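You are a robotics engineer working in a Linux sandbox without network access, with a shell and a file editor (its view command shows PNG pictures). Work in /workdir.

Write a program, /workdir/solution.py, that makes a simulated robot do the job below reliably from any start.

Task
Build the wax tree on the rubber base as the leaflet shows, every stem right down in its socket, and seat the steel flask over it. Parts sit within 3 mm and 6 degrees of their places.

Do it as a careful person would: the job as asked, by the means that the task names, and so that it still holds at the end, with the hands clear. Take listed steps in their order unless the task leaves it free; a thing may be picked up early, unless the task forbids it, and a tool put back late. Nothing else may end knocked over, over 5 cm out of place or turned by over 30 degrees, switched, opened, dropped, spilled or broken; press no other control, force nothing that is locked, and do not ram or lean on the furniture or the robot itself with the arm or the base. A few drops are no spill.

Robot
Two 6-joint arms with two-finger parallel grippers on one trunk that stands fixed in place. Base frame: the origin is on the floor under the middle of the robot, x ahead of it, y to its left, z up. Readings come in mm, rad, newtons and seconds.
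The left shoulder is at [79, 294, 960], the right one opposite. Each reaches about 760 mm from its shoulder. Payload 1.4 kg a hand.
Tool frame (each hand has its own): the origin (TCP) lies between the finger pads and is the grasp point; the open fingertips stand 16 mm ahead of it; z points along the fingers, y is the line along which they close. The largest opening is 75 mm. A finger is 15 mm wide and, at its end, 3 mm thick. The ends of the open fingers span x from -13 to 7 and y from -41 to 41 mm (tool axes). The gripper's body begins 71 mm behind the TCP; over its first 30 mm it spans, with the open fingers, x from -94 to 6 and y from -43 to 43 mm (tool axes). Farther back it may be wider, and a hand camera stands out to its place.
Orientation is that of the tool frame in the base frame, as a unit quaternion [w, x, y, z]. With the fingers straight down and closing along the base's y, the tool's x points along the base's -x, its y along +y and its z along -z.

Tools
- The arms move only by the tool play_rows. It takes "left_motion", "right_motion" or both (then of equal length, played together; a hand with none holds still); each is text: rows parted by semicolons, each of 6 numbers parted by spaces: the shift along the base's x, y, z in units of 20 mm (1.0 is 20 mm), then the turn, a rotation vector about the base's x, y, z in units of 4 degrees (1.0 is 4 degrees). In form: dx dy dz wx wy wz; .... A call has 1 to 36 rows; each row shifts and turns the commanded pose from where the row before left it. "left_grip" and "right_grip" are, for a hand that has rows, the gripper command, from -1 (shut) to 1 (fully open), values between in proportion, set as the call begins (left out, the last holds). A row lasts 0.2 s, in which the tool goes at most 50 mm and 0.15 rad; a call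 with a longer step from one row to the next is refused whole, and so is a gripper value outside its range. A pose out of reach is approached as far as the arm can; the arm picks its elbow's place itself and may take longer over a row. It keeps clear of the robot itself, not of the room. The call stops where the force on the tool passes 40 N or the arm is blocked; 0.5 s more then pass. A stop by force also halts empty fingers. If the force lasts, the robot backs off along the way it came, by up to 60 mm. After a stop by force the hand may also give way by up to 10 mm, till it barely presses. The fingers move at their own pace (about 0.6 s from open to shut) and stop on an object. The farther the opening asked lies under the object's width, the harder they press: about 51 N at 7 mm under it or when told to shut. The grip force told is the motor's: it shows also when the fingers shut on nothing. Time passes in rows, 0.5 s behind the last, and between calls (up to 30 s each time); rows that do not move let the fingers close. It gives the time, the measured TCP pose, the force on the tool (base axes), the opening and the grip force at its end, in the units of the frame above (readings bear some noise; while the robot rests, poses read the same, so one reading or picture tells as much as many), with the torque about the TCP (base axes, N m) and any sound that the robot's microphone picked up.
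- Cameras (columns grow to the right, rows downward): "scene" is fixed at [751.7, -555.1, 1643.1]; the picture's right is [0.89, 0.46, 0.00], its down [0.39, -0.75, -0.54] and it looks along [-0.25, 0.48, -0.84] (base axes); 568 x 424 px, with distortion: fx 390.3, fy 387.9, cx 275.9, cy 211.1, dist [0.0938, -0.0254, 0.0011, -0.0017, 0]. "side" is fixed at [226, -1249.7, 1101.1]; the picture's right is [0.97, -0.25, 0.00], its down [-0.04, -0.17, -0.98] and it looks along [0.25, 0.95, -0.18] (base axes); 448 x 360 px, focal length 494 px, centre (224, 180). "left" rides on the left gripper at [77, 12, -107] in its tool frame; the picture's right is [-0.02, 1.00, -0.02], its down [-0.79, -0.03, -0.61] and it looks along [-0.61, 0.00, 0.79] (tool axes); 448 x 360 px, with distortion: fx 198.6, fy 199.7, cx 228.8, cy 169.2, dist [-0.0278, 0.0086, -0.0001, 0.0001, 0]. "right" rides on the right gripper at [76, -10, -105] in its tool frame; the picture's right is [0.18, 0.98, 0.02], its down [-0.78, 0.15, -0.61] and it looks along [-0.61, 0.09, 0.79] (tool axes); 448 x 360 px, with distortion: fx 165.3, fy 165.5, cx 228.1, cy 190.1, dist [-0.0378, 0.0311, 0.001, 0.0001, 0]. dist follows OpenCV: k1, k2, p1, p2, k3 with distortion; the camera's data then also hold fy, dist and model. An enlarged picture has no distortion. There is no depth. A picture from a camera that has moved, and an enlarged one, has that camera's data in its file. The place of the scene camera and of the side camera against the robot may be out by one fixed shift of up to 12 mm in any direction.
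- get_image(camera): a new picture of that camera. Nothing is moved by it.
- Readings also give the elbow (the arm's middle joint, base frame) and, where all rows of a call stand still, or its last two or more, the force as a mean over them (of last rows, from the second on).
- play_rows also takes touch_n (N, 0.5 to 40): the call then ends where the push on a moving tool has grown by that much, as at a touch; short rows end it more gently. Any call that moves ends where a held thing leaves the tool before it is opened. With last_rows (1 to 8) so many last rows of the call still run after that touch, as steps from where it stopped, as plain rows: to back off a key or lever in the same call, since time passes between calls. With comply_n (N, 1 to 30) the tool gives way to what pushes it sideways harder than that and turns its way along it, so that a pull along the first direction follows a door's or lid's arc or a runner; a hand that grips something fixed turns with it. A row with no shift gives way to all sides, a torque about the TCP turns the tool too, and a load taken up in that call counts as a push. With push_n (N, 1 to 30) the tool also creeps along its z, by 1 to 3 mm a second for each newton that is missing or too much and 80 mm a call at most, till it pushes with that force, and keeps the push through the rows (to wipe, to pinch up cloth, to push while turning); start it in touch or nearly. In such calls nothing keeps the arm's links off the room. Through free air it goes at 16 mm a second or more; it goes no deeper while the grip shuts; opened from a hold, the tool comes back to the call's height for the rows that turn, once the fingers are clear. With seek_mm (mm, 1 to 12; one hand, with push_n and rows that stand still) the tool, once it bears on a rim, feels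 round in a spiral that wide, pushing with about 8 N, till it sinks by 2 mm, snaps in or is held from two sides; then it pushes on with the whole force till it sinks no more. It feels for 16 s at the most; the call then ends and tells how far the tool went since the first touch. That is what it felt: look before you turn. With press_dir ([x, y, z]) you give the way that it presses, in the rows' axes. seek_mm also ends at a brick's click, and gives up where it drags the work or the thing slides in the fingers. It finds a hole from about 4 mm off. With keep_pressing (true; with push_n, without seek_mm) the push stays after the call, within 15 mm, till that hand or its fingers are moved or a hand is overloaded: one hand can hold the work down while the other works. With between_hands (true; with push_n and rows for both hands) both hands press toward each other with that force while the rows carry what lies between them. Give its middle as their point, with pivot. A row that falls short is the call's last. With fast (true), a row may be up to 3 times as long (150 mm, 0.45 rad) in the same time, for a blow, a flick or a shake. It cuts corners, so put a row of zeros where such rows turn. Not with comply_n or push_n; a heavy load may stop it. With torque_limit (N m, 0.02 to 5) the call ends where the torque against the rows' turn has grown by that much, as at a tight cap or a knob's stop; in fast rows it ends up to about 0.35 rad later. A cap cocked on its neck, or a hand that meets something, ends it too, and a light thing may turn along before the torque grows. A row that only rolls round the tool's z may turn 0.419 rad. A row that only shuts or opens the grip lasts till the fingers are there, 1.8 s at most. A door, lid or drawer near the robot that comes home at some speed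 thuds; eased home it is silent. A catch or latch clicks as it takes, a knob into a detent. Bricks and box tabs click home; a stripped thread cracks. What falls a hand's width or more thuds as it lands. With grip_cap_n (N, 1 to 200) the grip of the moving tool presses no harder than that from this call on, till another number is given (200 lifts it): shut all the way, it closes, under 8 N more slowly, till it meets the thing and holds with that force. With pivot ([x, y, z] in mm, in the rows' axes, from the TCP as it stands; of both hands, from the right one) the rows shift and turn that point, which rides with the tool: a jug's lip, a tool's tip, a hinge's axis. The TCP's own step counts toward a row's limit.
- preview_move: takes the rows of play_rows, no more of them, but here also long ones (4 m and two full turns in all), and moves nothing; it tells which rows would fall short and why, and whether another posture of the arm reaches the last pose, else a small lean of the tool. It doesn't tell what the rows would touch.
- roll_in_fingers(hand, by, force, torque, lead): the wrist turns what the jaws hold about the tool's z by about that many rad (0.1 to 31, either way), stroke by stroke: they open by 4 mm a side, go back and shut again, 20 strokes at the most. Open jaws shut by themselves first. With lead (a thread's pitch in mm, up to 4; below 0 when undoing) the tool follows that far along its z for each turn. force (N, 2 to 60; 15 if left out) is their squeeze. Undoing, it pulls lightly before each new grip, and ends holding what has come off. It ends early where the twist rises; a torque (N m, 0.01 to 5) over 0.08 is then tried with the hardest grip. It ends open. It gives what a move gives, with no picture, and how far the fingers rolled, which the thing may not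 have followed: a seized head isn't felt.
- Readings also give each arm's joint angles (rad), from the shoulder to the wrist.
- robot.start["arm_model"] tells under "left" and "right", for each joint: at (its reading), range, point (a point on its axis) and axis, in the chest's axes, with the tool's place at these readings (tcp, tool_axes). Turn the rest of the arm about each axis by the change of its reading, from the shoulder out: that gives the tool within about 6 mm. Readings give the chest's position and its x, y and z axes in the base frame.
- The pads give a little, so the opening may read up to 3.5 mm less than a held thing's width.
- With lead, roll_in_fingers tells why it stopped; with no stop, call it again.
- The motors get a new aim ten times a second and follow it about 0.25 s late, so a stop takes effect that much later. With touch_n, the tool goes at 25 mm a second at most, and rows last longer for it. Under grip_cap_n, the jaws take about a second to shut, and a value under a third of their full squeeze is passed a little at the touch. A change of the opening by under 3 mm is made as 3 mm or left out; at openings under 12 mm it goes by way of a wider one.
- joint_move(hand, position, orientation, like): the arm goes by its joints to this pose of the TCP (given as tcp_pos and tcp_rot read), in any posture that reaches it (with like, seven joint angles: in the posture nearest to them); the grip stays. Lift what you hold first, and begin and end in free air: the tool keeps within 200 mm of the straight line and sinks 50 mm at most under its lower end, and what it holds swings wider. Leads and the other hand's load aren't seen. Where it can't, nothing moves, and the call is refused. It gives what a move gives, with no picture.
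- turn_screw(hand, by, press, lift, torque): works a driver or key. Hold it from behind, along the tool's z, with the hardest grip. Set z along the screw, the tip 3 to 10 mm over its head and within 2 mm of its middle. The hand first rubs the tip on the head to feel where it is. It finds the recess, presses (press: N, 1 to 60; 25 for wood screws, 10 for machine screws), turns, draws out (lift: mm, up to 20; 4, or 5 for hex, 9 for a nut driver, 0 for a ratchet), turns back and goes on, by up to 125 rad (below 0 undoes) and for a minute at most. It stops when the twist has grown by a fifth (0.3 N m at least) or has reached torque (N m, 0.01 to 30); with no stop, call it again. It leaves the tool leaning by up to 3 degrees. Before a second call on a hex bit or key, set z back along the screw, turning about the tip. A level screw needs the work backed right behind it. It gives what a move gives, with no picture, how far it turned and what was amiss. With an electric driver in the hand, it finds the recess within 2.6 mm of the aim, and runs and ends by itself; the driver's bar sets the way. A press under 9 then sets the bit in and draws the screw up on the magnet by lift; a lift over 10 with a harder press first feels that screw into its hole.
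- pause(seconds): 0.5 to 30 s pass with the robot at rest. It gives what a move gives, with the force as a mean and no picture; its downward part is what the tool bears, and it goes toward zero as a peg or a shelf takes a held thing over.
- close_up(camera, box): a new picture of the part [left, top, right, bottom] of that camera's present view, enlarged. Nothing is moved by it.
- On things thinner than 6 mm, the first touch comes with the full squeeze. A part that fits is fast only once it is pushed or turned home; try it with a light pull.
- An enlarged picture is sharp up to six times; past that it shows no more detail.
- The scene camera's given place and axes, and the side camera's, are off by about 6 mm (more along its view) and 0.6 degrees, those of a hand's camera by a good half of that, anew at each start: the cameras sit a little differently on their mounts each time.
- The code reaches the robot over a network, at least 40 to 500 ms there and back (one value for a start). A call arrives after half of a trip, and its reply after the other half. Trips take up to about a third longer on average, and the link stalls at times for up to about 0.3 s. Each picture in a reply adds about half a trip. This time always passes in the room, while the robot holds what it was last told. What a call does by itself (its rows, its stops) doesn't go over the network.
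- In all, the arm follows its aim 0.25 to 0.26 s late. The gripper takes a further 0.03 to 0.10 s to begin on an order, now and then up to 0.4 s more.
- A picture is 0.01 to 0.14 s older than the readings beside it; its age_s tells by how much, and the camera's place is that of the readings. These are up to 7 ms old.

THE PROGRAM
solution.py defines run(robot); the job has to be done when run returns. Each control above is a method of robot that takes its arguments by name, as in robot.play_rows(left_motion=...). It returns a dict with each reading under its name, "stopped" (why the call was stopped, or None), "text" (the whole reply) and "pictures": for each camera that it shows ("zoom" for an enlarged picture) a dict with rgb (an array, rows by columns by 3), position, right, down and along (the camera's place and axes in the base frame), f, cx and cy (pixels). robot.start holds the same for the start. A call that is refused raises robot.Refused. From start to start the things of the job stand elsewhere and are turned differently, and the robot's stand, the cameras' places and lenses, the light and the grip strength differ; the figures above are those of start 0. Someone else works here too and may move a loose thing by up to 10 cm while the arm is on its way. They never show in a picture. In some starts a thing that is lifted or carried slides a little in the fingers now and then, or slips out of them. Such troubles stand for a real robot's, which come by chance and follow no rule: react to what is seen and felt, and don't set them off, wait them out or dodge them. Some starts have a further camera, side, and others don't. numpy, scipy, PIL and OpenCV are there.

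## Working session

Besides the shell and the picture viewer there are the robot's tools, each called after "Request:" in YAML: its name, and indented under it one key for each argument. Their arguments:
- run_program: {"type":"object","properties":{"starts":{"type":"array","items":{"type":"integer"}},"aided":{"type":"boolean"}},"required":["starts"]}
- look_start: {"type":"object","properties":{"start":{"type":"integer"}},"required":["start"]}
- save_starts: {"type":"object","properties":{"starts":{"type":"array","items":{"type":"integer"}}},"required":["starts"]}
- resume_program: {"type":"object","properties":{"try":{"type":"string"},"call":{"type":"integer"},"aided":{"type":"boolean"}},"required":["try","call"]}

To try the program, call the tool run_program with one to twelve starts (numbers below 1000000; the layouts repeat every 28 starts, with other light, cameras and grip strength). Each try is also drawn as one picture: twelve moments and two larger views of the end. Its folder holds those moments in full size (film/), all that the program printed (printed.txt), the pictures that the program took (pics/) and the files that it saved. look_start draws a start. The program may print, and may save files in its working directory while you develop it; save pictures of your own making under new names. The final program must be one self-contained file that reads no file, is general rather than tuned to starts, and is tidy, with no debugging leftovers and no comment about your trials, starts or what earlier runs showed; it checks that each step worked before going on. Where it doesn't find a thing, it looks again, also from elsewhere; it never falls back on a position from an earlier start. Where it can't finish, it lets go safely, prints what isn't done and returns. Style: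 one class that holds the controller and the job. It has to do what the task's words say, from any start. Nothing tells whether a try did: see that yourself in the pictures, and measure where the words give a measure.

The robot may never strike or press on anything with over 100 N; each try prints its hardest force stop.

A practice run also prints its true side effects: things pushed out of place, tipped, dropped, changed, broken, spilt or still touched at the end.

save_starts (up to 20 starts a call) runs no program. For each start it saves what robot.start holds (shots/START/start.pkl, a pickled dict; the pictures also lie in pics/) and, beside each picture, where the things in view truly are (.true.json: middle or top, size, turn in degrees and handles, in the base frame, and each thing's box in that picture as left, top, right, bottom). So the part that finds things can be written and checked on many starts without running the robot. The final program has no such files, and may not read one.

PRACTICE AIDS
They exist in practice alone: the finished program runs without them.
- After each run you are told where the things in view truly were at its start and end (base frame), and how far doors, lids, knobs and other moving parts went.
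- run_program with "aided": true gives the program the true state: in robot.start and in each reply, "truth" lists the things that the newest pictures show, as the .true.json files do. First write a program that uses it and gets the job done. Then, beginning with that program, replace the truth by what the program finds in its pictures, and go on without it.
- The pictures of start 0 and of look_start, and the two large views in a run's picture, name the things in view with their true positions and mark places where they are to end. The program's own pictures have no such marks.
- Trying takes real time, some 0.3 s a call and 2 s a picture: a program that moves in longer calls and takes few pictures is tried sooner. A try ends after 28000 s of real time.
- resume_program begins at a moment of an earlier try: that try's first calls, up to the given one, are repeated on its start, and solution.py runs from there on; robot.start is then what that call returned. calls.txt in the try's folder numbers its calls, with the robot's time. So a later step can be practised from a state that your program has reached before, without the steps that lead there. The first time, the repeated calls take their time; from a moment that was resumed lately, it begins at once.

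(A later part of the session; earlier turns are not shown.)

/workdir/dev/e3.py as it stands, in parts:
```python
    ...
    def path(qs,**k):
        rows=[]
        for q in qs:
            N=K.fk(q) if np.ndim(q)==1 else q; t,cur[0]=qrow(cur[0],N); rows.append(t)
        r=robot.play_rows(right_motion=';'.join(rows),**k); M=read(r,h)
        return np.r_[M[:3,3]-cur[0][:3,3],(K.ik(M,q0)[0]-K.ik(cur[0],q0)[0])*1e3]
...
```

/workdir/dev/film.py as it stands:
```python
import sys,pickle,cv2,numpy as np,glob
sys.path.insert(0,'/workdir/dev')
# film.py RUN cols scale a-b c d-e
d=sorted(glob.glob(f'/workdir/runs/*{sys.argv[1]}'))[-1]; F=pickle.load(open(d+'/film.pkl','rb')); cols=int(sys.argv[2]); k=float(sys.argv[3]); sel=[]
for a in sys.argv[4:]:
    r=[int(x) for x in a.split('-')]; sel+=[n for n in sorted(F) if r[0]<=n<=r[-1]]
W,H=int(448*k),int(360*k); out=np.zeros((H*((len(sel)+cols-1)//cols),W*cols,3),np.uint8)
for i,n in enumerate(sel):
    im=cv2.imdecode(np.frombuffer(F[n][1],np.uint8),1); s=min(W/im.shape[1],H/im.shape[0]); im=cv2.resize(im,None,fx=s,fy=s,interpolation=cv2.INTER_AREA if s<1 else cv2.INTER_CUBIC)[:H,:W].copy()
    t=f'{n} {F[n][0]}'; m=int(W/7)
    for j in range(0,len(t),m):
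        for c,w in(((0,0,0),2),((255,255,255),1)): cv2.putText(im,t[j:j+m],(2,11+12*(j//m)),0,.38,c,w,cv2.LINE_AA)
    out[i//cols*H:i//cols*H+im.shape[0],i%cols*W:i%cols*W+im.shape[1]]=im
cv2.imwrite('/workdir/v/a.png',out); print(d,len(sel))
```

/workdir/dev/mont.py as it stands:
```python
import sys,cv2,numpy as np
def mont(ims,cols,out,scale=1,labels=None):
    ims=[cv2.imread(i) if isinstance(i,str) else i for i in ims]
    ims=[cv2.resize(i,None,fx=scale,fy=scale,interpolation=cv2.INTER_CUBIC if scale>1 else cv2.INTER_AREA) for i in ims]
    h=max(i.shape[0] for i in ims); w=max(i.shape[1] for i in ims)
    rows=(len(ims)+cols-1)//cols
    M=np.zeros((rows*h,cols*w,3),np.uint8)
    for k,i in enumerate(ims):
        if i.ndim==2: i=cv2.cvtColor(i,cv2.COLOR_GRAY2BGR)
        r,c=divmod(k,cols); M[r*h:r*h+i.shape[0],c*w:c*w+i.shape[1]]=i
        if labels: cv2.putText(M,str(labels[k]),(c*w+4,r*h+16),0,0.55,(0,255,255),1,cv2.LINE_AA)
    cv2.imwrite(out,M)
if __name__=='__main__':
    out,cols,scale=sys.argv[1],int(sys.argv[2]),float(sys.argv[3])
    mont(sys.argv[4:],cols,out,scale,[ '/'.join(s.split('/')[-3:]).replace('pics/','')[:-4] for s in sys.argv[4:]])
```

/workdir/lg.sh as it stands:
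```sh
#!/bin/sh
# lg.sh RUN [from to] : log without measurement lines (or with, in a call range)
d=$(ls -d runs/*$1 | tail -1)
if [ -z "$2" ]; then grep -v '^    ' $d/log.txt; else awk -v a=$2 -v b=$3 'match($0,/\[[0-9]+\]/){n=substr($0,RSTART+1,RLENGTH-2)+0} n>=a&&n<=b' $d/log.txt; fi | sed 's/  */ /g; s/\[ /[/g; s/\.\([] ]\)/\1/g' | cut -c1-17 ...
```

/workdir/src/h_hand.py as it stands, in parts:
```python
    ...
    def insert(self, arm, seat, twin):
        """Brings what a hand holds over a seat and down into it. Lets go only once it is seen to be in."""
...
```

```bash
cd /workdir && ./lg.sh 025_start14 | sed -n '/PICK signet/,$p' | grep -v '^ File' | cut -c1-150
```

```text
PICK signet ring [559 343 736] left 22.9 [-0.5 -0 -0.87 -0.87 -0 0.5 4.5 0 13.3 ]
 turn 3.44 0 3.44 1.74
 dock [262] [-2.56 1.9 0.32] [0.34 0.15 0.42]
 dock [265] [0.06 0.77 -0.73] [0 0.28 -0.07]
[266] !! ["left joints allow a turn about the tool's z of: [1.571, -2.618]", 'heard: crack']
 closed 20.7 5.7
 in hand [-0.49 0.13 -1.02 0.13 0.27 0.16]
 direct inf passing 18.090699238544566
PASS [-0.77 -1.29 1.57 0.07 -0.73 0.53] (np.float64(9.8), 82, array([367.91, -133.07, 1038.14])) 10.8 [-0 1 -0 -0.17 0 -0.98 3 0 21 ]
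 dock [281] [1.13 -0.69 0.41] [0.49 -3.57 1.9 ]
 dock [284] [0.73 -0.77 1.22] [-0.73 -0.22 -0.15]
 closed 10.0 24.1
 in hand [0.74 0.11 1.12 0.64 2.28 -1.61]
 direct 1.9427200301287706 passing inf
INSERT signet ring right [0.42 -0.41 0.81]
 fit [294] [4.9 0.5 28.9] [1.5 -1.5 -2.9] F [-4 -1 1] lag [-3.6 -0.8 1.6]
 fit [297] [1.2 -2.4 8.5] [-0.7 -0.9 1.8] F [1 0 2] lag [-0.1 -1.4 0.8]
 fit [300] [0 -0.3 11 ] [-0.2 0.2 0.1] F [-0 -0 0] lag [-0.1 -0.1 -1 ]
 fit [303] [0.8 0.2 3 ] [-0.3 -0.7 0.5] F [0 -1 0] lag [-0.5 0.2 -1.4]
 fit [306] [-0.3 -0.6 0.4] [-1.5 1.3 -0.1] F [1 -0 1] lag [0.2 -0.1 -2.1]
 fit [311] [-0.8 0.2 1.1] [-0.3 6 -1.7] F [-2 -0 -2] lag [2.9 0.6 2.2]
costs [[24.0, 24.0, 24.0], [28.0, 28.0, 25.0], [23.0, 23.0, 22.0]]
PICK signet ring [579 128 735] right 22.9 [-0.64 -0 -0.77 -0.7 0.41 0.59 4.5 0 13.3 ]
 turn 3.38 0 3.38 1.13
 dock [321] [-1.45 4.11 0.84] [-0.41 -0.06 0.13]
 dock [324] [0.42 -0.76 -1.64] [-0.23 0.01 -0.51]
 dock [327] [-0.47 -0.36 -0.45] [0.37 0.08 0.28]
 closed 22.2 5.7
 in hand [-1.37 -0.06 0.98 -0.8 0.12 1.35]
 direct inf passing 18.092417494002802
PASS [0.65 -0.9 1.56 -0.38 0.8 -0.16] (np.float64(9.6), 31, array([436.78, 129.14, 916.92])) 10.8 [-0 -1 0 -0 -0 -1 4 -0 18]
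 dock [343] [-0.84 -1.14 -1.4 ] [-0.01 0.09 0.46]
 dock [346] [0.17 0.18 0.71] [0.02 -0.17 -0.58]
 closed 10.0 21.9
 in hand [-0.08 -0.38 0.94 -2.5 0.55 2 ]
 direct 3.1687579171911677 passing inf
INSERT signet ring left [0.43 0.4 0.81]
 fit [356] [-4.4 3.5 29.4] [-0.3 0.9 -0.3] F [0 -1 1] lag [-1.9 -1.9 0.9]
 fit [359] [-2.2 0.3 9.5] [0.9 0.6 -1.9] F [0 0 1] lag [-2 0.8 0.8]
 fit [362] [0.1 0.1 10 ] [0.1 -0.4 -0.1] F [-1 -0 1] lag [-0.2 0.1 0.1]
 fit [365] [-0.7 -0.3 2.8] [-0.9 -0.2 -1.9] F [0 0 1] lag [-0.5 0.6 0.2]
 fit [368] [-0.8 -0 0.1] [0.1 -0.2 -0.3] F [3 0 0] lag [-0.2 0 -1.9]
 fit [373] [-0.2 0.1 0.5] [0.7 -5 -0.4] F [-4 1 0] lag [1.7 0.2 1.5]
costs [[22.0, 21.0], [24.0, 23.0]]
PICK signet ring [248 70 735] right 22.9 [-0.34 0 -0.94 0.92 -0.21 -0.33 4.5 0 13.3 ]
 turn 3.62 0 3.62 1.75
 dock [384] [-0.88 -3.3 -0.84] [0.1 -0.92 0.09]
 dock [387] [2.71 -1.11 -1.27] [0.04 0.17 0.11]
 dock [390] [0.24 -1.48 -0.46] [-0.05 0.04 0.24]
 closed 22.9 2.5
 in hand [-0.97 0 -1.06 0.22 0.06 -0.56]
 direct inf passing 16.01558962971147
PASS [0.14 -0.97 1.31 1.05 0.72 1.41] (np.float64(7.6), 32, array([465.92, -98.39, 923.93])) 10.8 [-0 -1 0 -0.17 -0 -0.98 4 -0 18 ]
 dock [406] [-1.47 -2.85 -1.9 ] [0.53 0.17 -0.18]
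 dock [409] [-0.79 -0.38 -1.5 ] [-0.35 -0.14 0.04]
 dock [412] [-0.13 -0.46 0.24] [-0.11 -0.11 -0.25]
 closed 10.0 24.7
 in hand [-0.14 0.6 0.3 5.06 -0.01 -1.74]
 direct 1.7370285063713888 passing inf
INSERT signet ring left [-0.39 -0.41 0.83]
 fit [424] [-4.9 -1.4 31.7] [-0.6 -0.4 0.3] F [0 -0 1] lag [-4.3 1.1 -1.7]
 fit [427] [0.6 -1 10.2] [0.3 0.4 0.5] F [-1 -0 1] lag [1.2 1.3 -0.5]
 fit [430] [-0.6 0.3 11.1] [0 0.1 0.3] F [-1 -0 1] lag [-0.5 -0.3 -1 ]
 fit [433] [-0.7 0.5 1.7] [1 0.4 1.5] F [-0 0 0] lag [-0.1 -0.4 -0.1]
 fit [436] [-0.7 0.3 0 ] [0.9 0.3 0.9] F [-1 -2 1] lag [-0.1 0.1 -1.4]
 fit [441] [0.1 -0.2 0.1] [-1.2 -5.2 0.5] F [0 0 -2] lag [0.8 0.5 2.5]
costs [[24.0]]
PICK signet ring [252 139 736] right 22.9 [-0.34 0 -0.94 0.92 -0.21 -0.33 1.5 0 13 ]
 turn 3.36 0 3.36 1.73
 dock [452] [1.56 -0.97 -2.3 ] [-0.13 -0.2 0.14]
 dock [455] [1.39 -1.13 -2.08] [0.19 0.27 -0.08]
 dock [458] [-0.29 -1.07 -1.21] [-0.07 -0.4 0.02]
[459] !! ["right joints allow a turn about the tool's z of: [3.142, -0.349]", 'heard: crack']
 closed 17.4 13.4
TROUBLE the signet ring is not where it was
 direct inf passing inf
SET signet ring [350 -85 736.85] right
TROUBLE the signet ring is not where it was
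costs [[22.0]]
PICK signet ring [355 -85 736] left 22.9 [-0.17 0 -0.98 0.96 0.21 -0.17 4.5 -0 13.3 ]
 turn 1.18 0 1.18 0.89
TROUBLE the signet ring is not where it was
Traceback (most recent call last):
RuntimeError: the signet ring is not where it was

During handling of the above exception, another exception occurred:

Traceback (most recent call last):
RuntimeError: gave up
```

```bash
cd /workdir && cat > solution.py <<'EOF'
def run(robot):
    def go(w,n=2,**k):
        if w is not None: k['left_grip']=w/37.5-1
        r=robot.play_rows(left_motion=";".join(["0 0 0 0 0 0"]*n),**k); return f"{w}:{r['left_gripper_width']}/{r['left_gripper_force']}{'/'+r['heard'] if r.get('heard') else ''}"
    for cap,w in [(200,22)]*3+[(2.5,22)]*2+[(200,21.5)]*3+[(2.5,21.5)]*2+[(200,21)]*3+[(2.5,21)]*2+[(200,20.5)]*3+[(200,20)]*2+[(200,19.5)]*2+[(200,19)]*2:
        print(cap,go(27,grip_cap_n=cap),go(w),go(None),go(40))
EOF
python3 - <<'EOF'
import pickle
for d in ('025_start14','025_start8','025_start13'):
    st,tape=pickle.load(open(f'/workdir/runs/{d}/tape.pkl','rb')); o=[]
    for i,(n,k,r) in enumerate(tape):
        for a in ('left','right'):
            if a+'_grip' in k:
                nx=next((x[2] for x in tape[i+1:] if x[0]=='play_rows'),r)
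                o.append(f"{(k[a+'_grip']+1)*37.5:.1f}>{r[a+'_gripper_width']}"+(f"/{r[a+'_gripper_force']}>{nx[a+'_gripper_width']}/{nx[a+'_gripper_force']}c{k['grip_cap_n']}" if 'grip_cap_n' in k else ''))
    print(d,' '.join(o))
EOF
```

```text
025_start14 20.0>19.6 20.0>20.4 24.5>24.4 0.0>5.5/49.7>5.5/50.2c200 18.5>18.9 28.9>29.2 0.0>9.2/24.8>9.2/23.9c20 22.2>22.6 35.1>35.5 0.0>15.5/12.2>15.5/11.2c8 28.9>28.9 41.9>41.8 0.0>20.7/5.7>20.7/5.8c2.5 29.8>28.9 0.0>10.0/24.1>10.0/24.4c20 34.1>34.0 23.0>22.9 41.9>41.8 0.0>22.2/5.7>22.2/5.6c2.5 29.8>30.3 0.0>10.0/21.9>10.0/22.3c20 35.6>35.5 22.6>22.9 41.9>41.4 0.0>22.9/2.5>22.9/2.2c2.5 29.8>30.0 0.0>10.0/24.7>10.0/24.5c20 36.3>36.3 23.0>22.9 41.9>42.2 0.0>17.4/13.4>17.0/3.5c2.5 30.0>30.0 41.9>41.8
025_start8 20.0>20.0 20.0>20.3 24.5>24.4 0.0>5.5/53.1>5.5/52.7c200 18.5>18.6 28.9>28.4 0.0>9.3/24.5>9.3/24.0c20 22.3>22.3 35.1>35.1 0.0>15.7/8.7>15.7/8.3c8 28.7>28.7 41.9>41.8 41.9>42.3 0.0>21.2/4.6>21.2/3.8c2.5 29.8>28.7 0.0>9.9/19.6>9.9/20.2c20 34.5>34.5
025_start13 20.0>19.6 20.0>19.7 24.5>24.8 0.0>5.5/50.1>5.5/49.8c200 18.5>18.3 28.9>28.4 0.0>9.2/27.6>9.2/27.9c20
```

Request:
resume_program:
  try: "023_start14"
  call: 221

```text
start 14: the program ran to its end; ended at 486 s after 96 calls; force stops 0; side effects: none; picture: runs/026_start14/film.png
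truly, at the start (base frame, mm): rubber sprue base middle [418.0, 10.0, 745.0], turned -54.0 degrees; square wax sprue middle [561.0, -162.0, 802.0], turned 125.0 degrees; wax sprue hub middle [261.0, -162.0, 751.0], turned -144.0 degrees; signet ring pattern middle [259.0, 140.0, 737.0], turned 47.0 degrees; signet ring pattern middle [584.0, 129.0, 737.0], turned 165.0 degrees; signet ring pattern middle [255.0, 71.0, 737.0], turned 24.0 degrees; signet ring pattern middle [564.0, 345.0, 737.0], turned 70.0 degrees; wax sprue hub middle [507.0, -110.0, 751.0], turned 178.0 degrees; wide band pattern middle [502.0, 252.0, 758.0], turned -84.0 degrees; wide band pattern middle [502.0, 208.0, 758.0], turned 168.0 degrees; wide band pattern middle [503.0, 164.0, 758.0], turned -157.0 degrees; wide band pattern middle [451.0, 163.0, 758.0], turned -31.0 degrees; wax sprue hub middle [437.0, -154.0, 751.0], turned -101.0 degrees; solitaire pattern middle [501.0, 296.0, 759.0], turned 36.0 degrees; solitaire pattern middle [449.0, 295.0, 759.0], turned 76.0 degrees; solitaire pattern middle [450.0, 251.0, 759.0], turned -70.0 degrees
truly, at the end (base frame, mm): rubber sprue base middle [372.0, 40.0, 745.0], turned -45.0 degrees; square wax sprue middle [372.0, 40.0, 800.0], turned -135.0 degrees; wax sprue hub middle [261.0, -162.0, 751.0], turned -144.0 degrees; signet ring pattern middle [259.0, 140.0, 737.0], turned 47.0 degrees; signet ring pattern middle [584.0, 129.0, 737.0], turned 165.0 degrees; signet ring pattern middle [255.0, 71.0, 737.0], turned 24.0 degrees; signet ring pattern middle [560.0, 340.0, 737.0], turned 74.0 degrees; wax sprue hub middle [372.0, 40.0, 773.0], turned -135.0 degrees; wide band pattern middle [502.0, 252.0, 758.0], turned -84.0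 degrees; wide band pattern middle [502.0, 208.0, 758.0], turned 168.0 degrees; wide band pattern middle [503.0, 164.0, 758.0], turned -157.0 degrees; wide band pattern middle [451.0, 163.0, 758.0], turned -31.0 degrees; wax sprue hub middle [437.0, -154.0, 751.0], turned -101.0 degrees; solitaire pattern middle [501.0, 296.0, 759.0], turned 36.0 degrees; solitaire pattern middle [449.0, 295.0, 759.0], turned 76.0 degrees; solitaire pattern middle [450.0, 251.0, 759.0], turned -70.0 degrees
200 27:26.6/0.0 22:22.2/2.5 None:22.2/2.8 40:40.0/0.0
200 27:27.0/0.1 22:22.2/0.8 None:22.2/0.9 40:40.0/0.2
200 27:27.0/0.1 22:22.2/0.0 None:22.2/0.1 40:40.0/0.1
2.5 27:27.8/0.1 22:21.8/0.0 None:21.8/0.0 40:39.6/0.0
2.5 27:27.8/0.0 22:20.7/0.1 None:20.7/0.0 40:39.2/0.1
200 27:27.4/0.0 21.5:21.5/0.0 None:21.5/0.0 40:40.0/0.1
200 27:27.0/0.0 21.5:21.1/0.1 None:21.1/0.2 40:40.0/0.0
200 27:27.0/0.0 21.5:21.8/0.2 None:21.8/0.0 40:39.6/0.0
2.5 27:27.8/0.0 21.5:21.5/0.0 None:21.5/0.0 40:39.2/0.0
2.5 27:27.4/0.2 21.5:21.5/0.1 None:21.5/0.1 40:40.3/0.0
200 27:27.4/0.0 21:21.1/0.0 None:21.1/0.1 40:40.0/0.0
200 27:27.0/0.0 21:20.7/0.1 None:20.7/0.1 40:39.6/0.0
200 27:26.6/0.0 21:20.7/0.1 None:20.7/0.0 40:39.6/0.1
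2.5 27:27.8/0.0 21:20.7/0.0 None:20.7/0.1 40:39.6/0.0
2.5 27:27.8/0.0 21:20.7/0.1 None:20.7/0.1 40:39.6/0.1
200 27:26.6/0.1 20.5:20.7/0.0 None:20.7/0.1 40:39.6/0.0
200 27:26.6/0.0 20.5:20.7/0.1 None:20.7/0.0 40:39.6/0.0
200 27:26.6/0.0 20.5:20.7/0.1 None:20.7/0.0 40:39.6/0.0
200 27:26.6/0.1 20:19.6/0.0 None:19.6/0.1 40:39.6/0.1
200 27:26.6/0.1 20:19.6/0.1 None:19.6/0.0 40:39.6/0.0
200 27:26.6/0.0 19.5:19.6/0.1 None:19.6/0.2 40:39.6/0.0
200 27:26.6/0.1 19.5:19.6/0.1 None:19.6/0.1 40:39.6/0.0
200 27:26.6/0.0 19:18.5/0.2 None:18.5/0.0 40:39.6/0.1
200 27:26.6/0.1 19:18.5/0.0 None:18.5/0.1 40:39.6/0.0
```

```bash
cd /workdir && cat > solution.py <<'EOF'
import cv2,numpy as np
def run(robot):
    P=[]
    def pic():
        P.append(np.vstack([robot.close_up(camera=c,box=b)['pictures']['zoom']['rgb'][...,::-1] for c,b in (('left',BL),('right',BR))]))
    def go(w,n=2,**k):
        if w is not None: k['left_grip']=w/37.5-1
        r=robot.play_rows(left_motion=";".join(["0 0 0 0 0 0"]*n),**k); return f"{w}:{r['left_gripper_width']}/{r['left_gripper_force']}{'/'+r['heard'] if r.get('heard') else ''}"
    pic()
    for cap,w in [(200,21),(200,20.5),(200,20),(200,19.5)]:
        print(cap,go(27,grip_cap_n=cap),go(w),go(None)); pic()
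    cv2.imwrite('o.png',np.hstack(P))
EOF
python3 - <<'EOF' >> solution.py
import pickle
st,tape=pickle.load(open(f'/workdir/runs/023_start14/tape.pkl','rb'))
print('BL,BR=',tape[219][1]['box'],',',tape[220][1]['box'])
EOF
```

```text
(no output)
```

Request:
resume_program:
  try: "023_start14"
  call: 221

```text
start 14: the program ran to its end; ended at 380 s after 22 calls; force stops 0; side effects: tree signet3 broken; picture: runs/027_start14/film.png
truly, at the start (base frame, mm): rubber sprue base middle [418.0, 10.0, 745.0], turned -54.0 degrees; square wax sprue middle [561.0, -162.0, 802.0], turned 125.0 degrees; wax sprue hub middle [261.0, -162.0, 751.0], turned -144.0 degrees; signet ring pattern middle [259.0, 140.0, 737.0], turned 47.0 degrees; signet ring pattern middle [584.0, 129.0, 737.0], turned 165.0 degrees; signet ring pattern middle [255.0, 71.0, 737.0], turned 24.0 degrees; signet ring pattern middle [564.0, 345.0, 737.0], turned 70.0 degrees; wax sprue hub middle [507.0, -110.0, 751.0], turned 178.0 degrees; wide band pattern middle [502.0, 252.0, 758.0], turned -84.0 degrees; wide band pattern middle [502.0, 208.0, 758.0], turned 168.0 degrees; wide band pattern middle [503.0, 164.0, 758.0], turned -157.0 degrees; wide band pattern middle [451.0, 163.0, 758.0], turned -31.0 degrees; wax sprue hub middle [437.0, -154.0, 751.0], turned -101.0 degrees; solitaire pattern middle [501.0, 296.0, 759.0], turned 36.0 degrees; solitaire pattern middle [449.0, 295.0, 759.0], turned 76.0 degrees; solitaire pattern middle [450.0, 251.0, 759.0], turned -70.0 degrees
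truly, at the end (base frame, mm): rubber sprue base middle [372.0, 40.0, 745.0], turned -45.0 degrees; square wax sprue middle [372.0, 40.0, 800.0], turned -135.0 degrees; wax sprue hub middle [261.0, -162.0, 751.0], turned -144.0 degrees; signet ring pattern middle [259.0, 140.0, 737.0], turned 47.0 degrees; signet ring pattern middle [584.0, 129.0, 737.0], turned 165.0 degrees; signet ring pattern middle [255.0, 71.0, 737.0], turned 24.0 degrees; signet ring pattern middle [566.0, 346.0, 737.0], turned 69.0 degrees; wax sprue hub middle [372.0, 40.0, 773.0], turned -135.0 degrees; wide band pattern middle [502.0, 252.0, 758.0], turned -84.0 degrees; wide band pattern middle [502.0, 208.0, 758.0], turned 168.0 degrees; wide band pattern middle [503.0, 164.0, 758.0], turned -157.0 degrees; wide band pattern middle [451.0, 163.0, 758.0], turned -31.0 degrees; wax sprue hub middle [437.0, -154.0, 751.0], turned -101.0 degrees; solitaire pattern middle [501.0, 296.0, 759.0], turned 36.0 degrees; solitaire pattern middle [449.0, 295.0, 759.0], turned 76.0 degrees; solitaire pattern middle [450.0, 251.0, 759.0], turned -70.0 degrees
200 27:26.6/0.0 21:21.8/5.1 None:21.8/5.4
200 27:26.6/0.7 20.5:20.7/0.1/crack None:20.7/0.1
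200 27:27.0/0.0 20:20.0/0.1 None:20.0/0.0
200 27:27.0/0.0 19.5:20.0/0.0 None:20.0/0.1
```

```bash
cd /workdir && python3 dev/mont.py v/a.png 1 0.7 runs/027_start14/o.png
```

```text
(no output)
```

View /workdir/v/a.png

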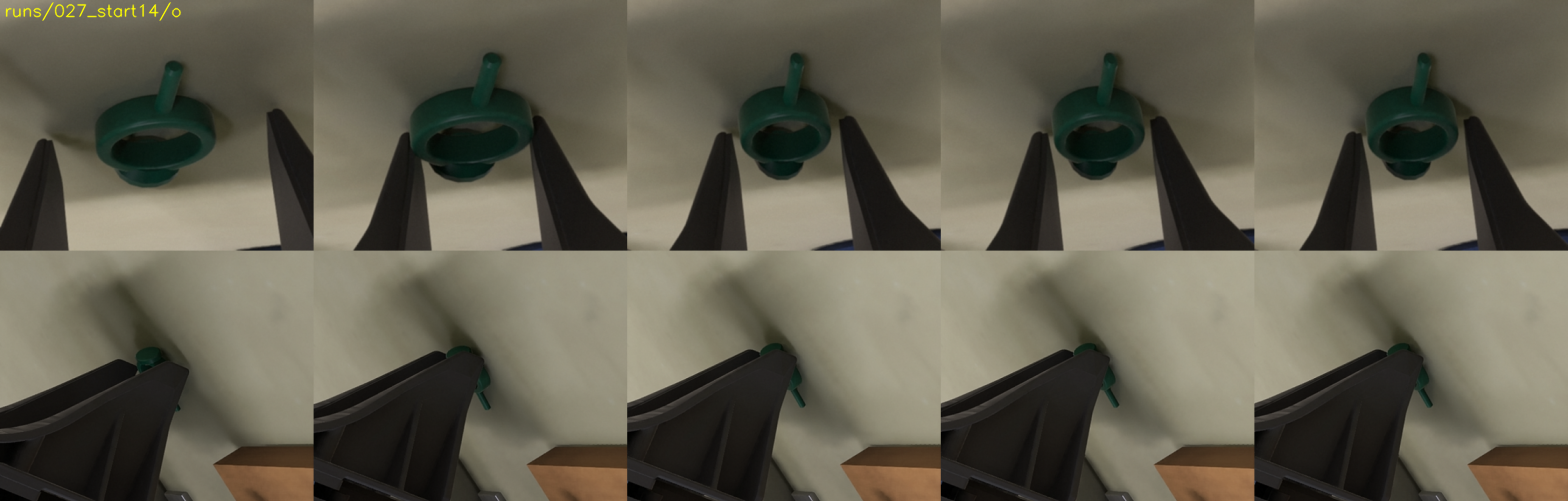

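```bash
cd /workdir; cat dev/stats.py | head -12; python3 - <<'EOF'
import sys; sys.path.insert(0,'/workdir/dev')
import json,glob,numpy as np
def things(s):
    D={}
    for f in glob.glob(f'/workdir/shots/{s}/pics/*.true.json'):
        J=json.load(open(f)); J=J if isinstance(J,list) else J.get('things',J)
        for t in J:
            p=t.get('middle') or t.get('top')
            D[(t['name'],tuple(np.round(p)))]=t
    return D
def d(p): return min(np.hypot(p[0]-60,p[1]-s*300) for s in (1,-1))
for s in list(range(28))+[28,29,30]:
    T=things(s); o=[]
    for k in ('signet','hub','band','solitaire','square','base'):
        v=sorted(int(d(p)) for n,p in T if k in n); o.append(f"{k[:3]} {v if k=='signet' else max(v,default=0)}")
    print(s,*o)
EOF
```

```text
import json,glob,pickle,numpy as np
def things(s):
    out={}
    for f in glob.glob(f'/workdir/shots/{s}/pics/*.true.json'):
        for t in json.load(open(f))['things']:
            out[(t['name'],tuple(t['centre']))]=t
    return list(out.values())
if __name__=='__main__':
  for s in list(range(30)):
    T=things(s); d=pickle.load(open(f'shots/{s}/start.pkl','rb'))
    def dd(c): return int(np.hypot(c[0]-60,c[1]-300)),int(np.hypot(c[0]-60,c[1]+300))
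    o=f'{s:2d} 'AttributeError: 'NoneType' object has no attribute 'rint'

The above exception was the direct cause of the following exception:

Traceback (most recent call last):
  File "<stdin>", line 13, in <module>
  File "<stdin>", line 9, in things
TypeError: loop of ufunc does not support argument 0 of type NoneType which has no callable rint method
```

```bash
cd /workdir && ./lg.sh 025_start8 | grep -v '^ File' | grep -v '^ fit' | sed -n '/PICK sprue/,$p' | cut -c1-150; ./lg.sh 025_start13 | sed -n '1,32p' | cut -c1-120
```

```text
PICK sprue [431 -323 810] right 9.9 [-0 1 -0 -0 0 -1 -2 0 73]
 turn 3.6 0 3.6 3.1
 dock [146] [0.2 -1.26 -0.75] [0 0.11 1.85]
 closed 9.3 24.5
 in hand [1.33 -0.07 0.32 -0.05 0.38 1.68]
 direct 1.1970778335330041 passing inf
INSERT sprue right [0 0 1]
costs [[8.0], [6.0], [6.0]]
PICK hub [277 -236 758] left 16.1 [0.77 -0 -0.64 -0.64 0 -0.77 19 -0 30.45]
 turn 3.66 0 3.66 1.23
 dock [201] [1.18 4.03 -0.88] [0.07 0.2 -0.06]
 dock [204] [-1.26 -0.44 0.17] [-1.99 0.09 -2.12]
 closed 15.7 8.7
 in hand [-1.38 0.4 0.36 0.68 0.21 0.94]
 direct 5.105620903955666 passing inf
INSERT hub left [0 -0 1]
costs [[28.0, 20.0, 21.0, 20.0], [35.0, 24.0, 25.0, 24.0], [28.0, 22.0, 23.0, 39.0], [31.0, 20.0, 21.0, 20.0]]
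PICK signet ring [472 266 744] left 22.9 [-0.17 0 -0.98 0.96 -0.21 -0.17 4.5 0 13.3 ]
 turn 2.79 0 2.79 1.61
 dock [258] [2.22 0.25 -12.12] [0.14 0.45 -0.63]
 dock [261] [2.68 0.81 -11.36] [-0.37 0.77 -0.23]
 dock [264] [2.64 0.76 -10.98] [-0.52 0.77 -0.45]
 dock [267] [3.13 0.93 -10.18] [-0.6 0.71 -0.61]
 dock [270] [3.39 0.94 -10.19] [-0.47 0.95 -0.35]
 dock [273] [3.07 0.96 -9.67] [-0.32 0.72 -0.26]
 dock [276] [3.06 0.7 -9.73] [0.09 0.66 -0.26]
 dock [279] [3.23 1.18 -9.28] [-0.85 0.8 -0.4 ]
 dock [282] [3.2 0.93 -9.27] [-0.33 1.1 -0.42]
TROUBLE the left hand does not get round the signet ring
costs [[29.0, 23.0, 24.0, 44.0], [41.0, 26.0, 26.0, 26.0], [30.0, 24.0, 25.0, 43.0], [36.0, 23.0, 24.0, 23.0]]
PICK signet ring [344 24 744] right 22.9 [-0.5 -0 -0.87 -0.87 -0 0.5 4.5 0 13.3 ]
 turn 3.39 0 3.39 1.47
 dock [297] [-1.44 1.31 -0.19] [-0.09 0.04 0.59]
 dock [300] [-0.7 -0.43 -0.11] [-0.24 0.01 0.38]
 closed 21.2 4.6
 in hand [-1.32 -0.22 -0.27 -0.19 0.52 0.28]
 direct inf passing 24.57288273327154
PASS [0.48 -1.31 1.56 0.11 0.65 -1.12] (np.float64(16.3), 80, array([507.56, 10.87, 1054.55])) 10.8 [-0 -1 0 -0.34 0 -0.94 4 -0 18 ]
 dock [316] [-0.13 4 -0.94] [-0.55 0.1 -0.23]
 dock [319] [-0.58 1.11 -0.98] [0.05 0.27 -0.52]
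 closed 9.9 19.6
 in hand [-0.34 -0.49 -0.92 -3.77 -0.64 1.92]
 direct inf passing inf
TROUBLE no place to set the signet ring down
 direct inf passing inf
TROUBLE no place to set the signet ring down
 direct inf passing inf
TROUBLE no place to set the signet ring down
Traceback (most recent call last):
RuntimeError: no place to set the signet ring down

During handling of the above exception, another exception occurred:

Traceback (most recent call last):
RuntimeError: gave up

 hole 0.5054290003523784 11.389656033605581
missing []
site [332.63 -85.52] 35.04109694837173 [345 -75] 22.785584720977557 [2.2 5.2 3.7 3.4 4.7 3.6]
costs [[4.0]]
PICK base [333 -86 748] right 5.5 [0.71 0.71 -0 -0 -0 -1 1 -53.2 25.5 ]
 dock [112] [-2.91 0.9 -1.5 ] [-0.37 -0.45 0.08]
 closed 5.5 50.1
 in hand [-0.57 0.2 -1.26 0.17 -0.29 3.74]
 direct 1.30918375448225 passing inf
SET base [345 -75 738] right
costs [[3.0]]
PICK sprue [502 -245 807] right 9.9 [-0.94 0 0.34 -0.34 0 -0.94 21.94 -0 68.78]
 turn 3.73 0 3.73 3.43
 dock [140] [2.17 -0.02 1.05] [0.28 -0.11 1.24]
 dock [143] [1 -0.72 0.63] [0.47 0.02 1.49]
 closed 9.2 27.6
 in hand [-0.82 -0.35 0.04 0.92 -0.42 2.48]
 direct 1.0855746542735214 passing inf
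INSERT sprue right [-0 -0 1]
 fit [151] [-0.4 -5.3 38.2] [-0.4 -0.5 0.1] F [0 0 1] lag [3.8 1 -0.9]
 fit [154] [1.1 -0.6 17.9] [-0.1 0.4 -0 ] F [0 -0 -0] lag [0.3 -1.7 0.4]
 fit [157] [0.6 -0.5 17.1] [-0.1 -0.2 -0.1] F [1 1 1] lag [0.7 -0.5 1 ]
 fit [160] [-0.7 -0.6 17.1] [-0.2 0.1 -0.1] F [-0 1 0] lag [0.7 0.5 0.8]
 fit [163] [1 0.7 19.6] [-0.1 0 0.2] F [0 -1 -0] lag [-1.3 -1 -1.1]
 fit [166] [0.4 -0.4 18.2] [-0.2 -0.5 -0 ] F [1 -1 1] lag [-0 0.4 -0.3]
 fit [169] [0.4 -0.1 14 ] [-0.3 -0.5 -0.2] F [-0 -1 4] lag [-1.7 0.5 -3.4]
 fit [173] [0.7 -0.2 13.9] [-0 -0.3 -0.3] F [0 -2 -1] lag [-1.6 -0.3 -4.6]
 fit [177] [0.4 -0.2 13.8] [0.1 -0.3 -0.2] F [-2 -2 2] lag [-1.4 -0.1 -4.7]
 fit [181] [-0.3 -0.4 15.7] [-0.7 -0.2 0.5] F [-0 -1 1] lag [0.1 0.7 0.9]
 fit [184] [-0.4 0.5 12.8] [0.1 -0 0.5] F [0 -1 1] lag [-0.9 0.5 -1.2]
 fit [187] [-0.2 0.5 12.7] [0.1 -0.2 0.4] F [-0 -0 6] lag [-2.3 0.5 -4.4]
 fit [191] [0.3 0.3 12.3] [0.3 -0.3 0.2] F [-2 -1 1] lag [-1.7 -0.1 -4.4]
```

```bash
cd /workdir && python3 dev/film.py 025_start13 4 0.85 121-122 131-134 150-151 183-184 190-191 && cp v/a.png v/b.png && python3 dev/film.py 025_start8 4 0.85 254-255 257-258 && python3 -c "
import cv2,numpy as np; cv2.imwrite('v/a.png',np.vstack([cv2.imread('v/b.png'),cv2.imread('v/a.png')]))"; ./lg.sh 025_start13 | grep '^ fit' | awk 'NR%4==0' | cut -c1-90 | sed -n 4,24p
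```

```text
/workdir/runs/025_start13 9
/workdir/runs/025_start8 4
 fit [202] [0.1 0.4 14 ] [0.3 -0 0.2] F [-1 -2 3] lag [-1.5 -0 -3.2]
 fit [217] [-0.6 0.8 14.6] [0.3 0.1 0.1] F [0 -1 2] lag [-1.9 0.6 -3.8]
 fit [232] [0.1 0.4 12.6] [-0 -0.4 0 ] F [-0 -2 2] lag [-0.6 0.3 -0.3]
 fit [247] [1.5 -0 19.1] [-0.1 -1.1 0.7] F [0 0 2] lag [0.1 -0 0.4]
 fit [260] [0.4 -0 13.9] [-0 -0.2 -0.2] F [-1 0 1] lag [-1.6 -0.3 -4.6]
 fit [274] [0.1 0.9 14.5] [0.3 -0.1 0.1] F [-0 -1 5] lag [-2.1 -0 -3.3]
 fit [289] [0.1 0.6 14.3] [0.1 -0.4 0 ] F [-2 -1 2] lag [-2.1 0.7 -3.4]
 fit [304] [0.2 0.3 14.2] [-0 -0.6 0 ] F [0 -0 2] lag [-1.8 0.5 -3.6]
 fit [319] [0.2 0.6 14.3] [-0.2 -0.3 0.5] F [-1 -0 4] lag [-2.6 0.3 -4.2]
 fit [339] [0.6 -3.4 36.2] [-0.8 -0.3 -0.2] F [-1 -3 0] lag [2.7 -0.1 1 ]
 fit [351] [0.6 -0.2 6.1] [0.3 0.1 -0.3] F [-1 -0 5] lag [-2.7 -0.6 -7.8]
 fit [366] [-0.2 -0.2 21.4] [-0.3 0.2 0.3] F [-0 -1 1] lag [-0.6 0.2 -1.3]
 fit [381] [0.6 0.2 5.7] [0.7 0 -0.1] F [-2 -1 3] lag [-2.5 -0.4 -7.5]
 fit [394] [-1.2 0 7.2] [0.2 0.1 -0.3] F [-1 -0 1] lag [0 1 -0.3]
 fit [409] [4.1 -0.3 26.2] [-0.2 -3.4 0.4] F [-0 -1 1] lag [0.1 0.5 -1.4]
 fit [421] [-3.4 -0.3 15.5] [-0.1 0.6 0.5] F [-1 -0 6] lag [-1.8 2.9 -4.9]
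 fit [434] [-0.1 -0.5 6.4] [0.5 -0 0 ] F [-2 -1 6] lag [-2.5 0.1 -8.3]
 fit [449] [0.7 -0.4 18.6] [-0.2 -0.3 0.1] F [1 -0 1] lag [0 -0.2 -0.4]
 fit [463] [0.3 0.1 5.1] [0.2 -0 0 ] F [-2 -2 2] lag [-2.7 -0.3 -6.6]
 fit [476] [-2.9 0.4 15.2] [-0.2 0.8 0.3] F [-1 -1 1] lag [-2.5 2.3 -4.3]
 fit [491] [0.7 0.3 13.3] [0.4 0.2 0.3] F [-0 1 2] lag [-1.9 -0.9 -4.4]
```

View /workdir/v/a.png

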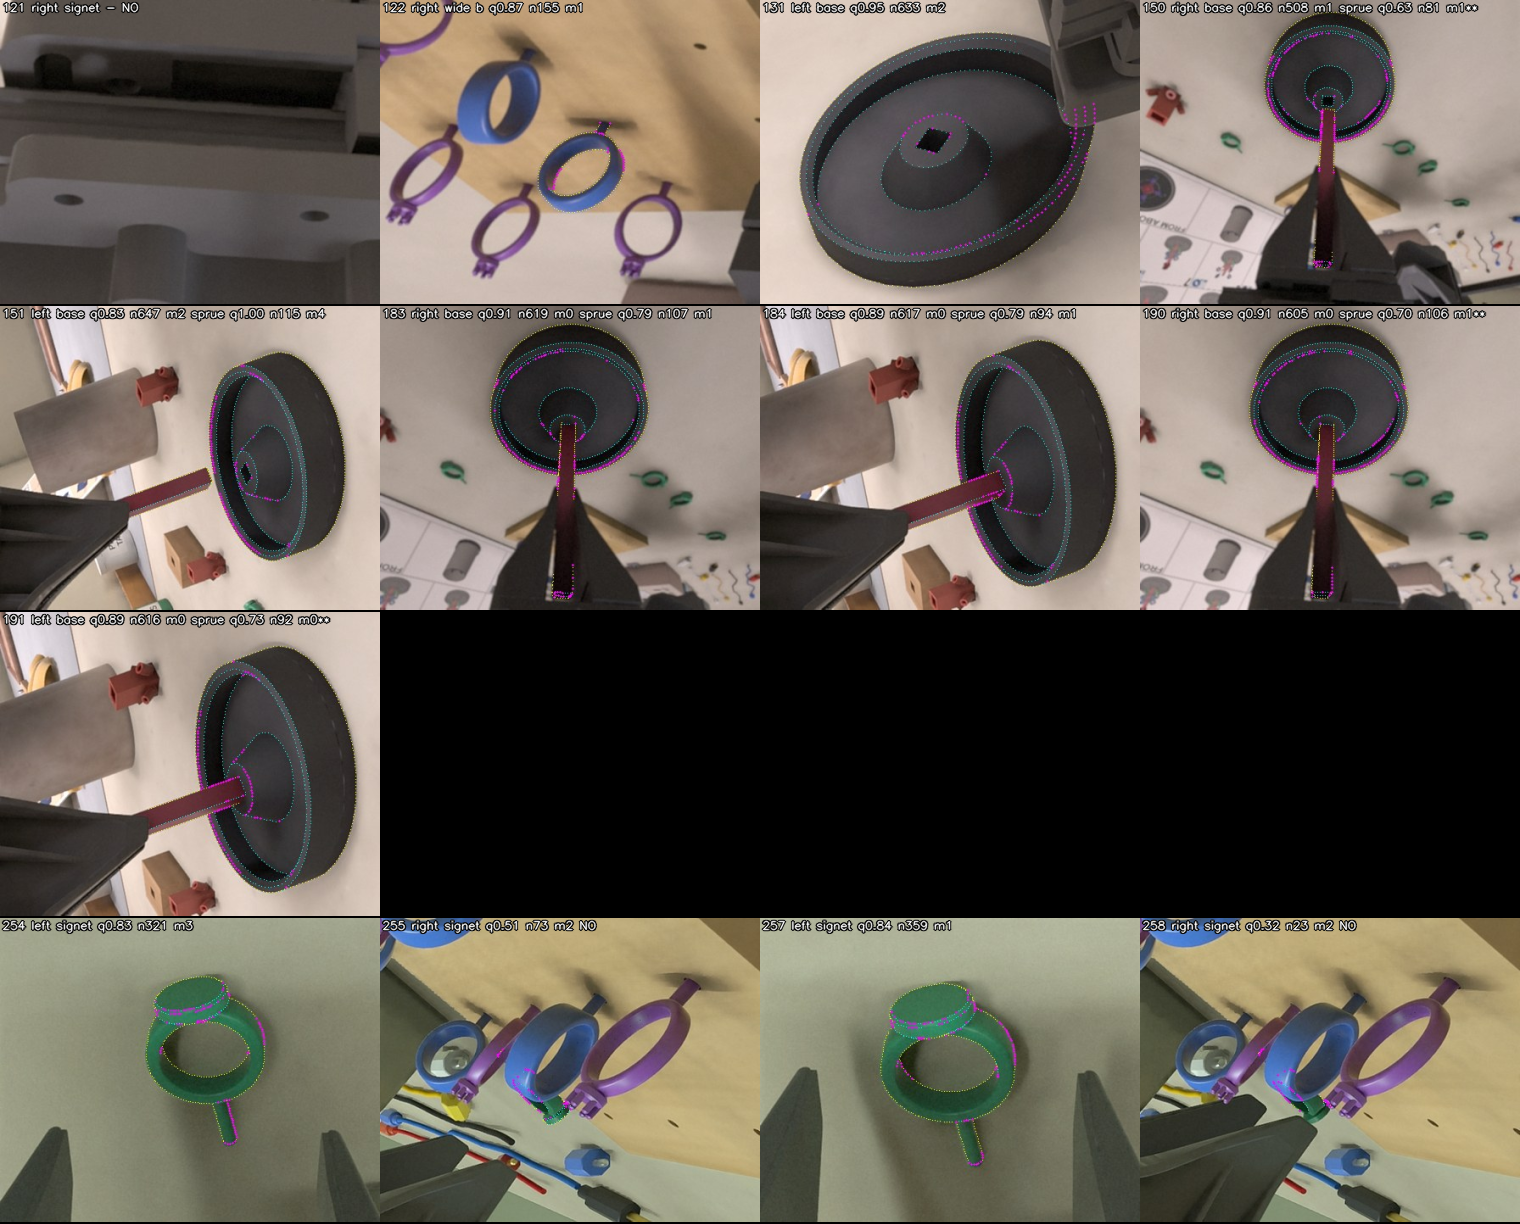

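```bash
cd /workdir && python3 - <<'EOF'
import pickle,numpy as np
np.set_printoptions(precision=3,suppress=True,linewidth=200)
st,tape=pickle.load(open('/workdir/runs/025_start8/tape.pkl','rb'))
for i in range(246,286):
    n,k,r=tape[i]
    if n=='play_rows': print(i+1,[a for a in k],r['clock'],r['left_tcp_pos'],r['left_ft_force'],r['left_wrist_torque'],r['right_tcp_pos'])
for a in pickle.load(open('/workdir/runs/025_start8/arr.pkl','rb')):
    if 250<a['n']<270: print(a['n'],a['err'].sum(0),a['trim'])
EOF
ls runs/025_start8/film; ./lg.sh 025_start8 250 262 | cut -c1-100
```

```text
248 ['left_motion', 'left_grip'] 344.0 [374.0, -30.4, 821.7] [2.1, -2.2, -0.3] [0.01, 0.01, 0.02] [419.5, -372.3, 919.5]
249 ['right_motion'] 352.2 [374.0, -30.4, 821.7] [0.5, -1.3, -1.1] [0.0, -0.01, 0.02] [556.9, -66.7, 931.0]
250 ['right_motion'] 353.8 [374.0, -30.4, 821.7] [1.1, -0.7, -0.5] [-0.02, -0.01, 0.01] [541.7, -69.8, 873.5]
251 ['left_motion'] 358.5 [465.7, 278.0, 792.6] [1.2, 0.2, 1.4] [0.0, 0.0, 0.04] [541.6, -69.8, 873.5]
256 ['left_motion'] 364.6 [465.3, 276.9, 769.9] [-1.3, -0.2, 8.1] [0.1, -0.41, -0.01] [541.6, -69.8, 873.5]
259 ['left_motion'] 368.6 [465.0, 277.3, 769.0] [-4.8, -0.6, 10.2] [0.17, -0.59, 0.02] [541.6, -69.8, 873.4]
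262 ['left_motion'] 372.8 [465.0, 276.8, 768.5] [-3.8, 0.9, 12.0] [0.15, -0.62, 0.09] [541.6, -69.8, 873.4]
265 ['left_motion'] 376.9 [464.5, 277.2, 767.5] [-6.0, -0.6, 17.5] [0.24, -0.95, 0.1] [541.6, -69.9, 873.4]
268 ['left_motion'] 381.0 [464.3, 277.4, 767.4] [-6.7, 1.0, 21.3] [0.33, -1.2, 0.09] [541.6, -69.9, 873.4]
271 ['left_motion'] 385.0 [464.6, 277.2, 766.8] [-9.0, 0.2, 22.9] [0.41, -1.36, 0.12] [541.6, -69.8, 873.4]
274 ['left_motion'] 389.0 [464.6, 277.1, 766.8] [-9.0, 1.3, 25.4] [0.4, -1.43, 0.18] [541.6, -69.8, 873.4]
277 ['left_motion'] 393.0 [464.6, 277.1, 766.2] [-10.1, 0.1, 28.5] [0.42, -1.52, 0.16] [541.6, -69.8, 873.4]
280 ['left_motion'] 397.0 [464.3, 277.1, 766.0] [-11.3, -0.1, 32.4] [0.48, -1.8, 0.16] [541.6, -69.8, 873.4]
283 ['left_motion'] 400.7 [464.7, 277.9, 767.9] [-8.2, 1.1, 12.5] [0.2, -0.73, 0.19] [541.6, -69.8, 873.4]
284 ['left_motion'] 404.8 [334.9, 125.2, 962.3] [3.5, -1.3, 0.6] [-0.04, -0.03, -0.03] [541.6, -69.9, 873.4]
285 ['right_motion'] 412.7 [334.9, 125.1, 962.5] [1.8, -0.6, -0.3] [-0.05, -0.04, -0.01] [352.7, -456.9, 1065.8]
286 ['right_motion'] 415.6 [334.9, 125.1, 962.5] [1.7, -0.8, -0.6] [-0.03, -0.03, -0.03] [282.5, -436.3, 955.0]
258 [-0.029 -0.012  0.017 -0.027  0.016  0.01 ] [ 0.03   0.016 -0.022  0.031 -0.019 -0.01 ]
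261 [-0.029 -0.012  0.017 -0.028  0.016  0.011] [ 0.028  0.031 -0.015  0.001 -0.02  -0.006]
264 [-0.029 -0.012  0.017 -0.027  0.017  0.011] [ 0.028  0.045 -0.007 -0.029 -0.028 -0.003]
267 [-0.029 -0.012  0.017 -0.027  0.017  0.011] [ 0.028  0.061 -0.004 -0.055 -0.037  0.002]
00_0s.png
01_22s.png
02_39s.png
03_69s.png
04_100s.png
05_147s.png
06_178s.png
07_227s.png
08_287s.png
09_359s.png
10_432s.png
11_514s.png
 [254] left signet q0.83 n321 m3 [-2.8 -1.9 0.9 -1 -0 -0.3]
 [255] right signet q0.51 n73 m2 NO [-1.4 6.9 -5.2 1 1.7 0.4]
 [257] left signet q0.84 n359 m1 [1.2 -0.9 -0.9 -0.2 -0.2 -0.1]
 [258] right signet q0.32 n23 m2 NO [-1.1 6.7 -5.6 0.7 1.4 0.4]
 dock [258] [2.22 0.25 -12.12] [0.14 0.45 -0.63]
 [260] left signet q0.85 n377 m1 [0.8 -1.7 -1.2 -0.2 0 0 ]
 [261] right signet q0.35 n22 m1 NO [-2.6 6.2 -5.5 0.4 0.3 0.1]
 dock [261] [2.68 0.81 -11.36] [-0.37 0.77 -0.23]
```

```bash
cd /workdir; python3 - <<'EOF'
import sys; sys.path.insert(0,'/workdir/dev')
from stats import *
def d(p): return min(np.hypot(p[0]-60,p[1]-s*300) for s in (1,-1))
for s in list(range(28))+[28,29,30]:
    T=things(s); o=[]
    for k in ('signet','hub','band','solitaire','square','base'):
        v=sorted(int(d(t['centre'])) for t in T if k in t['name']); o.append(f"{k[:3]} {v if k=='signet' else max(v,default=0)}")
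    print(s,*o)
EOF
```

```text
0 sig [356, 494, 515, 527] hub 642 ban 487 sol 501 squ 668 bas 618
1 sig [263, 293, 314, 341] hub 581 ban 479 sol 470 squ 506 bas 428
2 sig [337, 416, 536, 657] hub 659 ban 514 sol 502 squ 562 bas 494
3 sig [522, 532, 547, 559] hub 460 ban 411 sol 389 squ 612 bas 438
4 sig [256, 337, 385, 499] hub 522 ban 439 sol 428 squ 441 bas 438
5 sig [377, 480, 548, 594] hub 675 ban 532 sol 526 squ 674 bas 468
6 sig [530, 578, 592, 601] hub 421 ban 435 sol 417 squ 433 bas 513
7 sig [304, 352, 431, 528] hub 370 ban 495 sol 488 squ 346 bas 542
8 sig [276, 394, 411, 559] hub 528 ban 562 sol 547 squ 381 bas 388
9 sig [328, 352, 583, 616] hub 536 ban 426 sol 430 squ 559 bas 418
10 sig [360, 391, 579, 633] hub 686 ban 527 sol 535 squ 536 bas 438
11 sig [185, 327, 554, 581] hub 487 ban 394 sol 373 squ 377 bas 432
12 sig [513, 609, 726, 756] hub 496 ban 610 sol 601 squ 599 bas 488
13 sig [272, 332, 381, 477] hub 434 ban 546 sol 505 squ 446 bas 345
14 sig [255, 300, 506, 551] hub 485 ban 463 sol 441 squ 519 bas 460
15 sig [298, 325, 341, 488] hub 340 ban 498 sol 482 squ 263 bas 418
16 sig [296, 346, 366, 604] hub 545 ban 534 sol 485 squ 527 bas 485
17 sig [462, 600, 666, 674] hub 472 ban 549 sol 566 squ 473 bas 561
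18 sig [468, 506, 638, 680] hub 589 ban 500 sol 508 squ 582 bas 487
19 sig [307, 539, 539, 619] hub 489 ban 429 sol 443 squ 581 bas 427
20 sig [190, 344, 491, 538] hub 472 ban 371 sol 382 squ 574 bas 425
21 sig [286, 378, 419, 488] hub 420 ban 314 sol 327 squ 467 bas 478
22 sig [305, 385, 401, 468] hub 462 ban 524 sol 509 squ 556 bas 527
23 sig [346, 366, 555, 565] hub 581 ban 487 sol 481 squ 455 bas 472
24 sig [392, 450, 574, 636] hub 592 ban 591 sol 570 squ 699 bas 701
25 sig [245, 560, 581, 640] hub 730 ban 545 sol 508 squ 677 bas 575
26 sig [267, 329, 555, 559] hub 419 ban 444 sol 427 squ 423 bas 468
27 sig [322, 346, 447, 582] hub 413 ban 550 sol 526 squ 470 bas 430
28 sig [301, 445, 461, 475] hub 589 ban 417 sol 434 squ 622 bas 583
29 sig [263, 293, 314, 341] hub 581 ban 479 sol 470 squ 506 bas 428
30 sig [337, 416, 536, 657] hub 659 ban 514 sol 502 squ 562 bas 494
```

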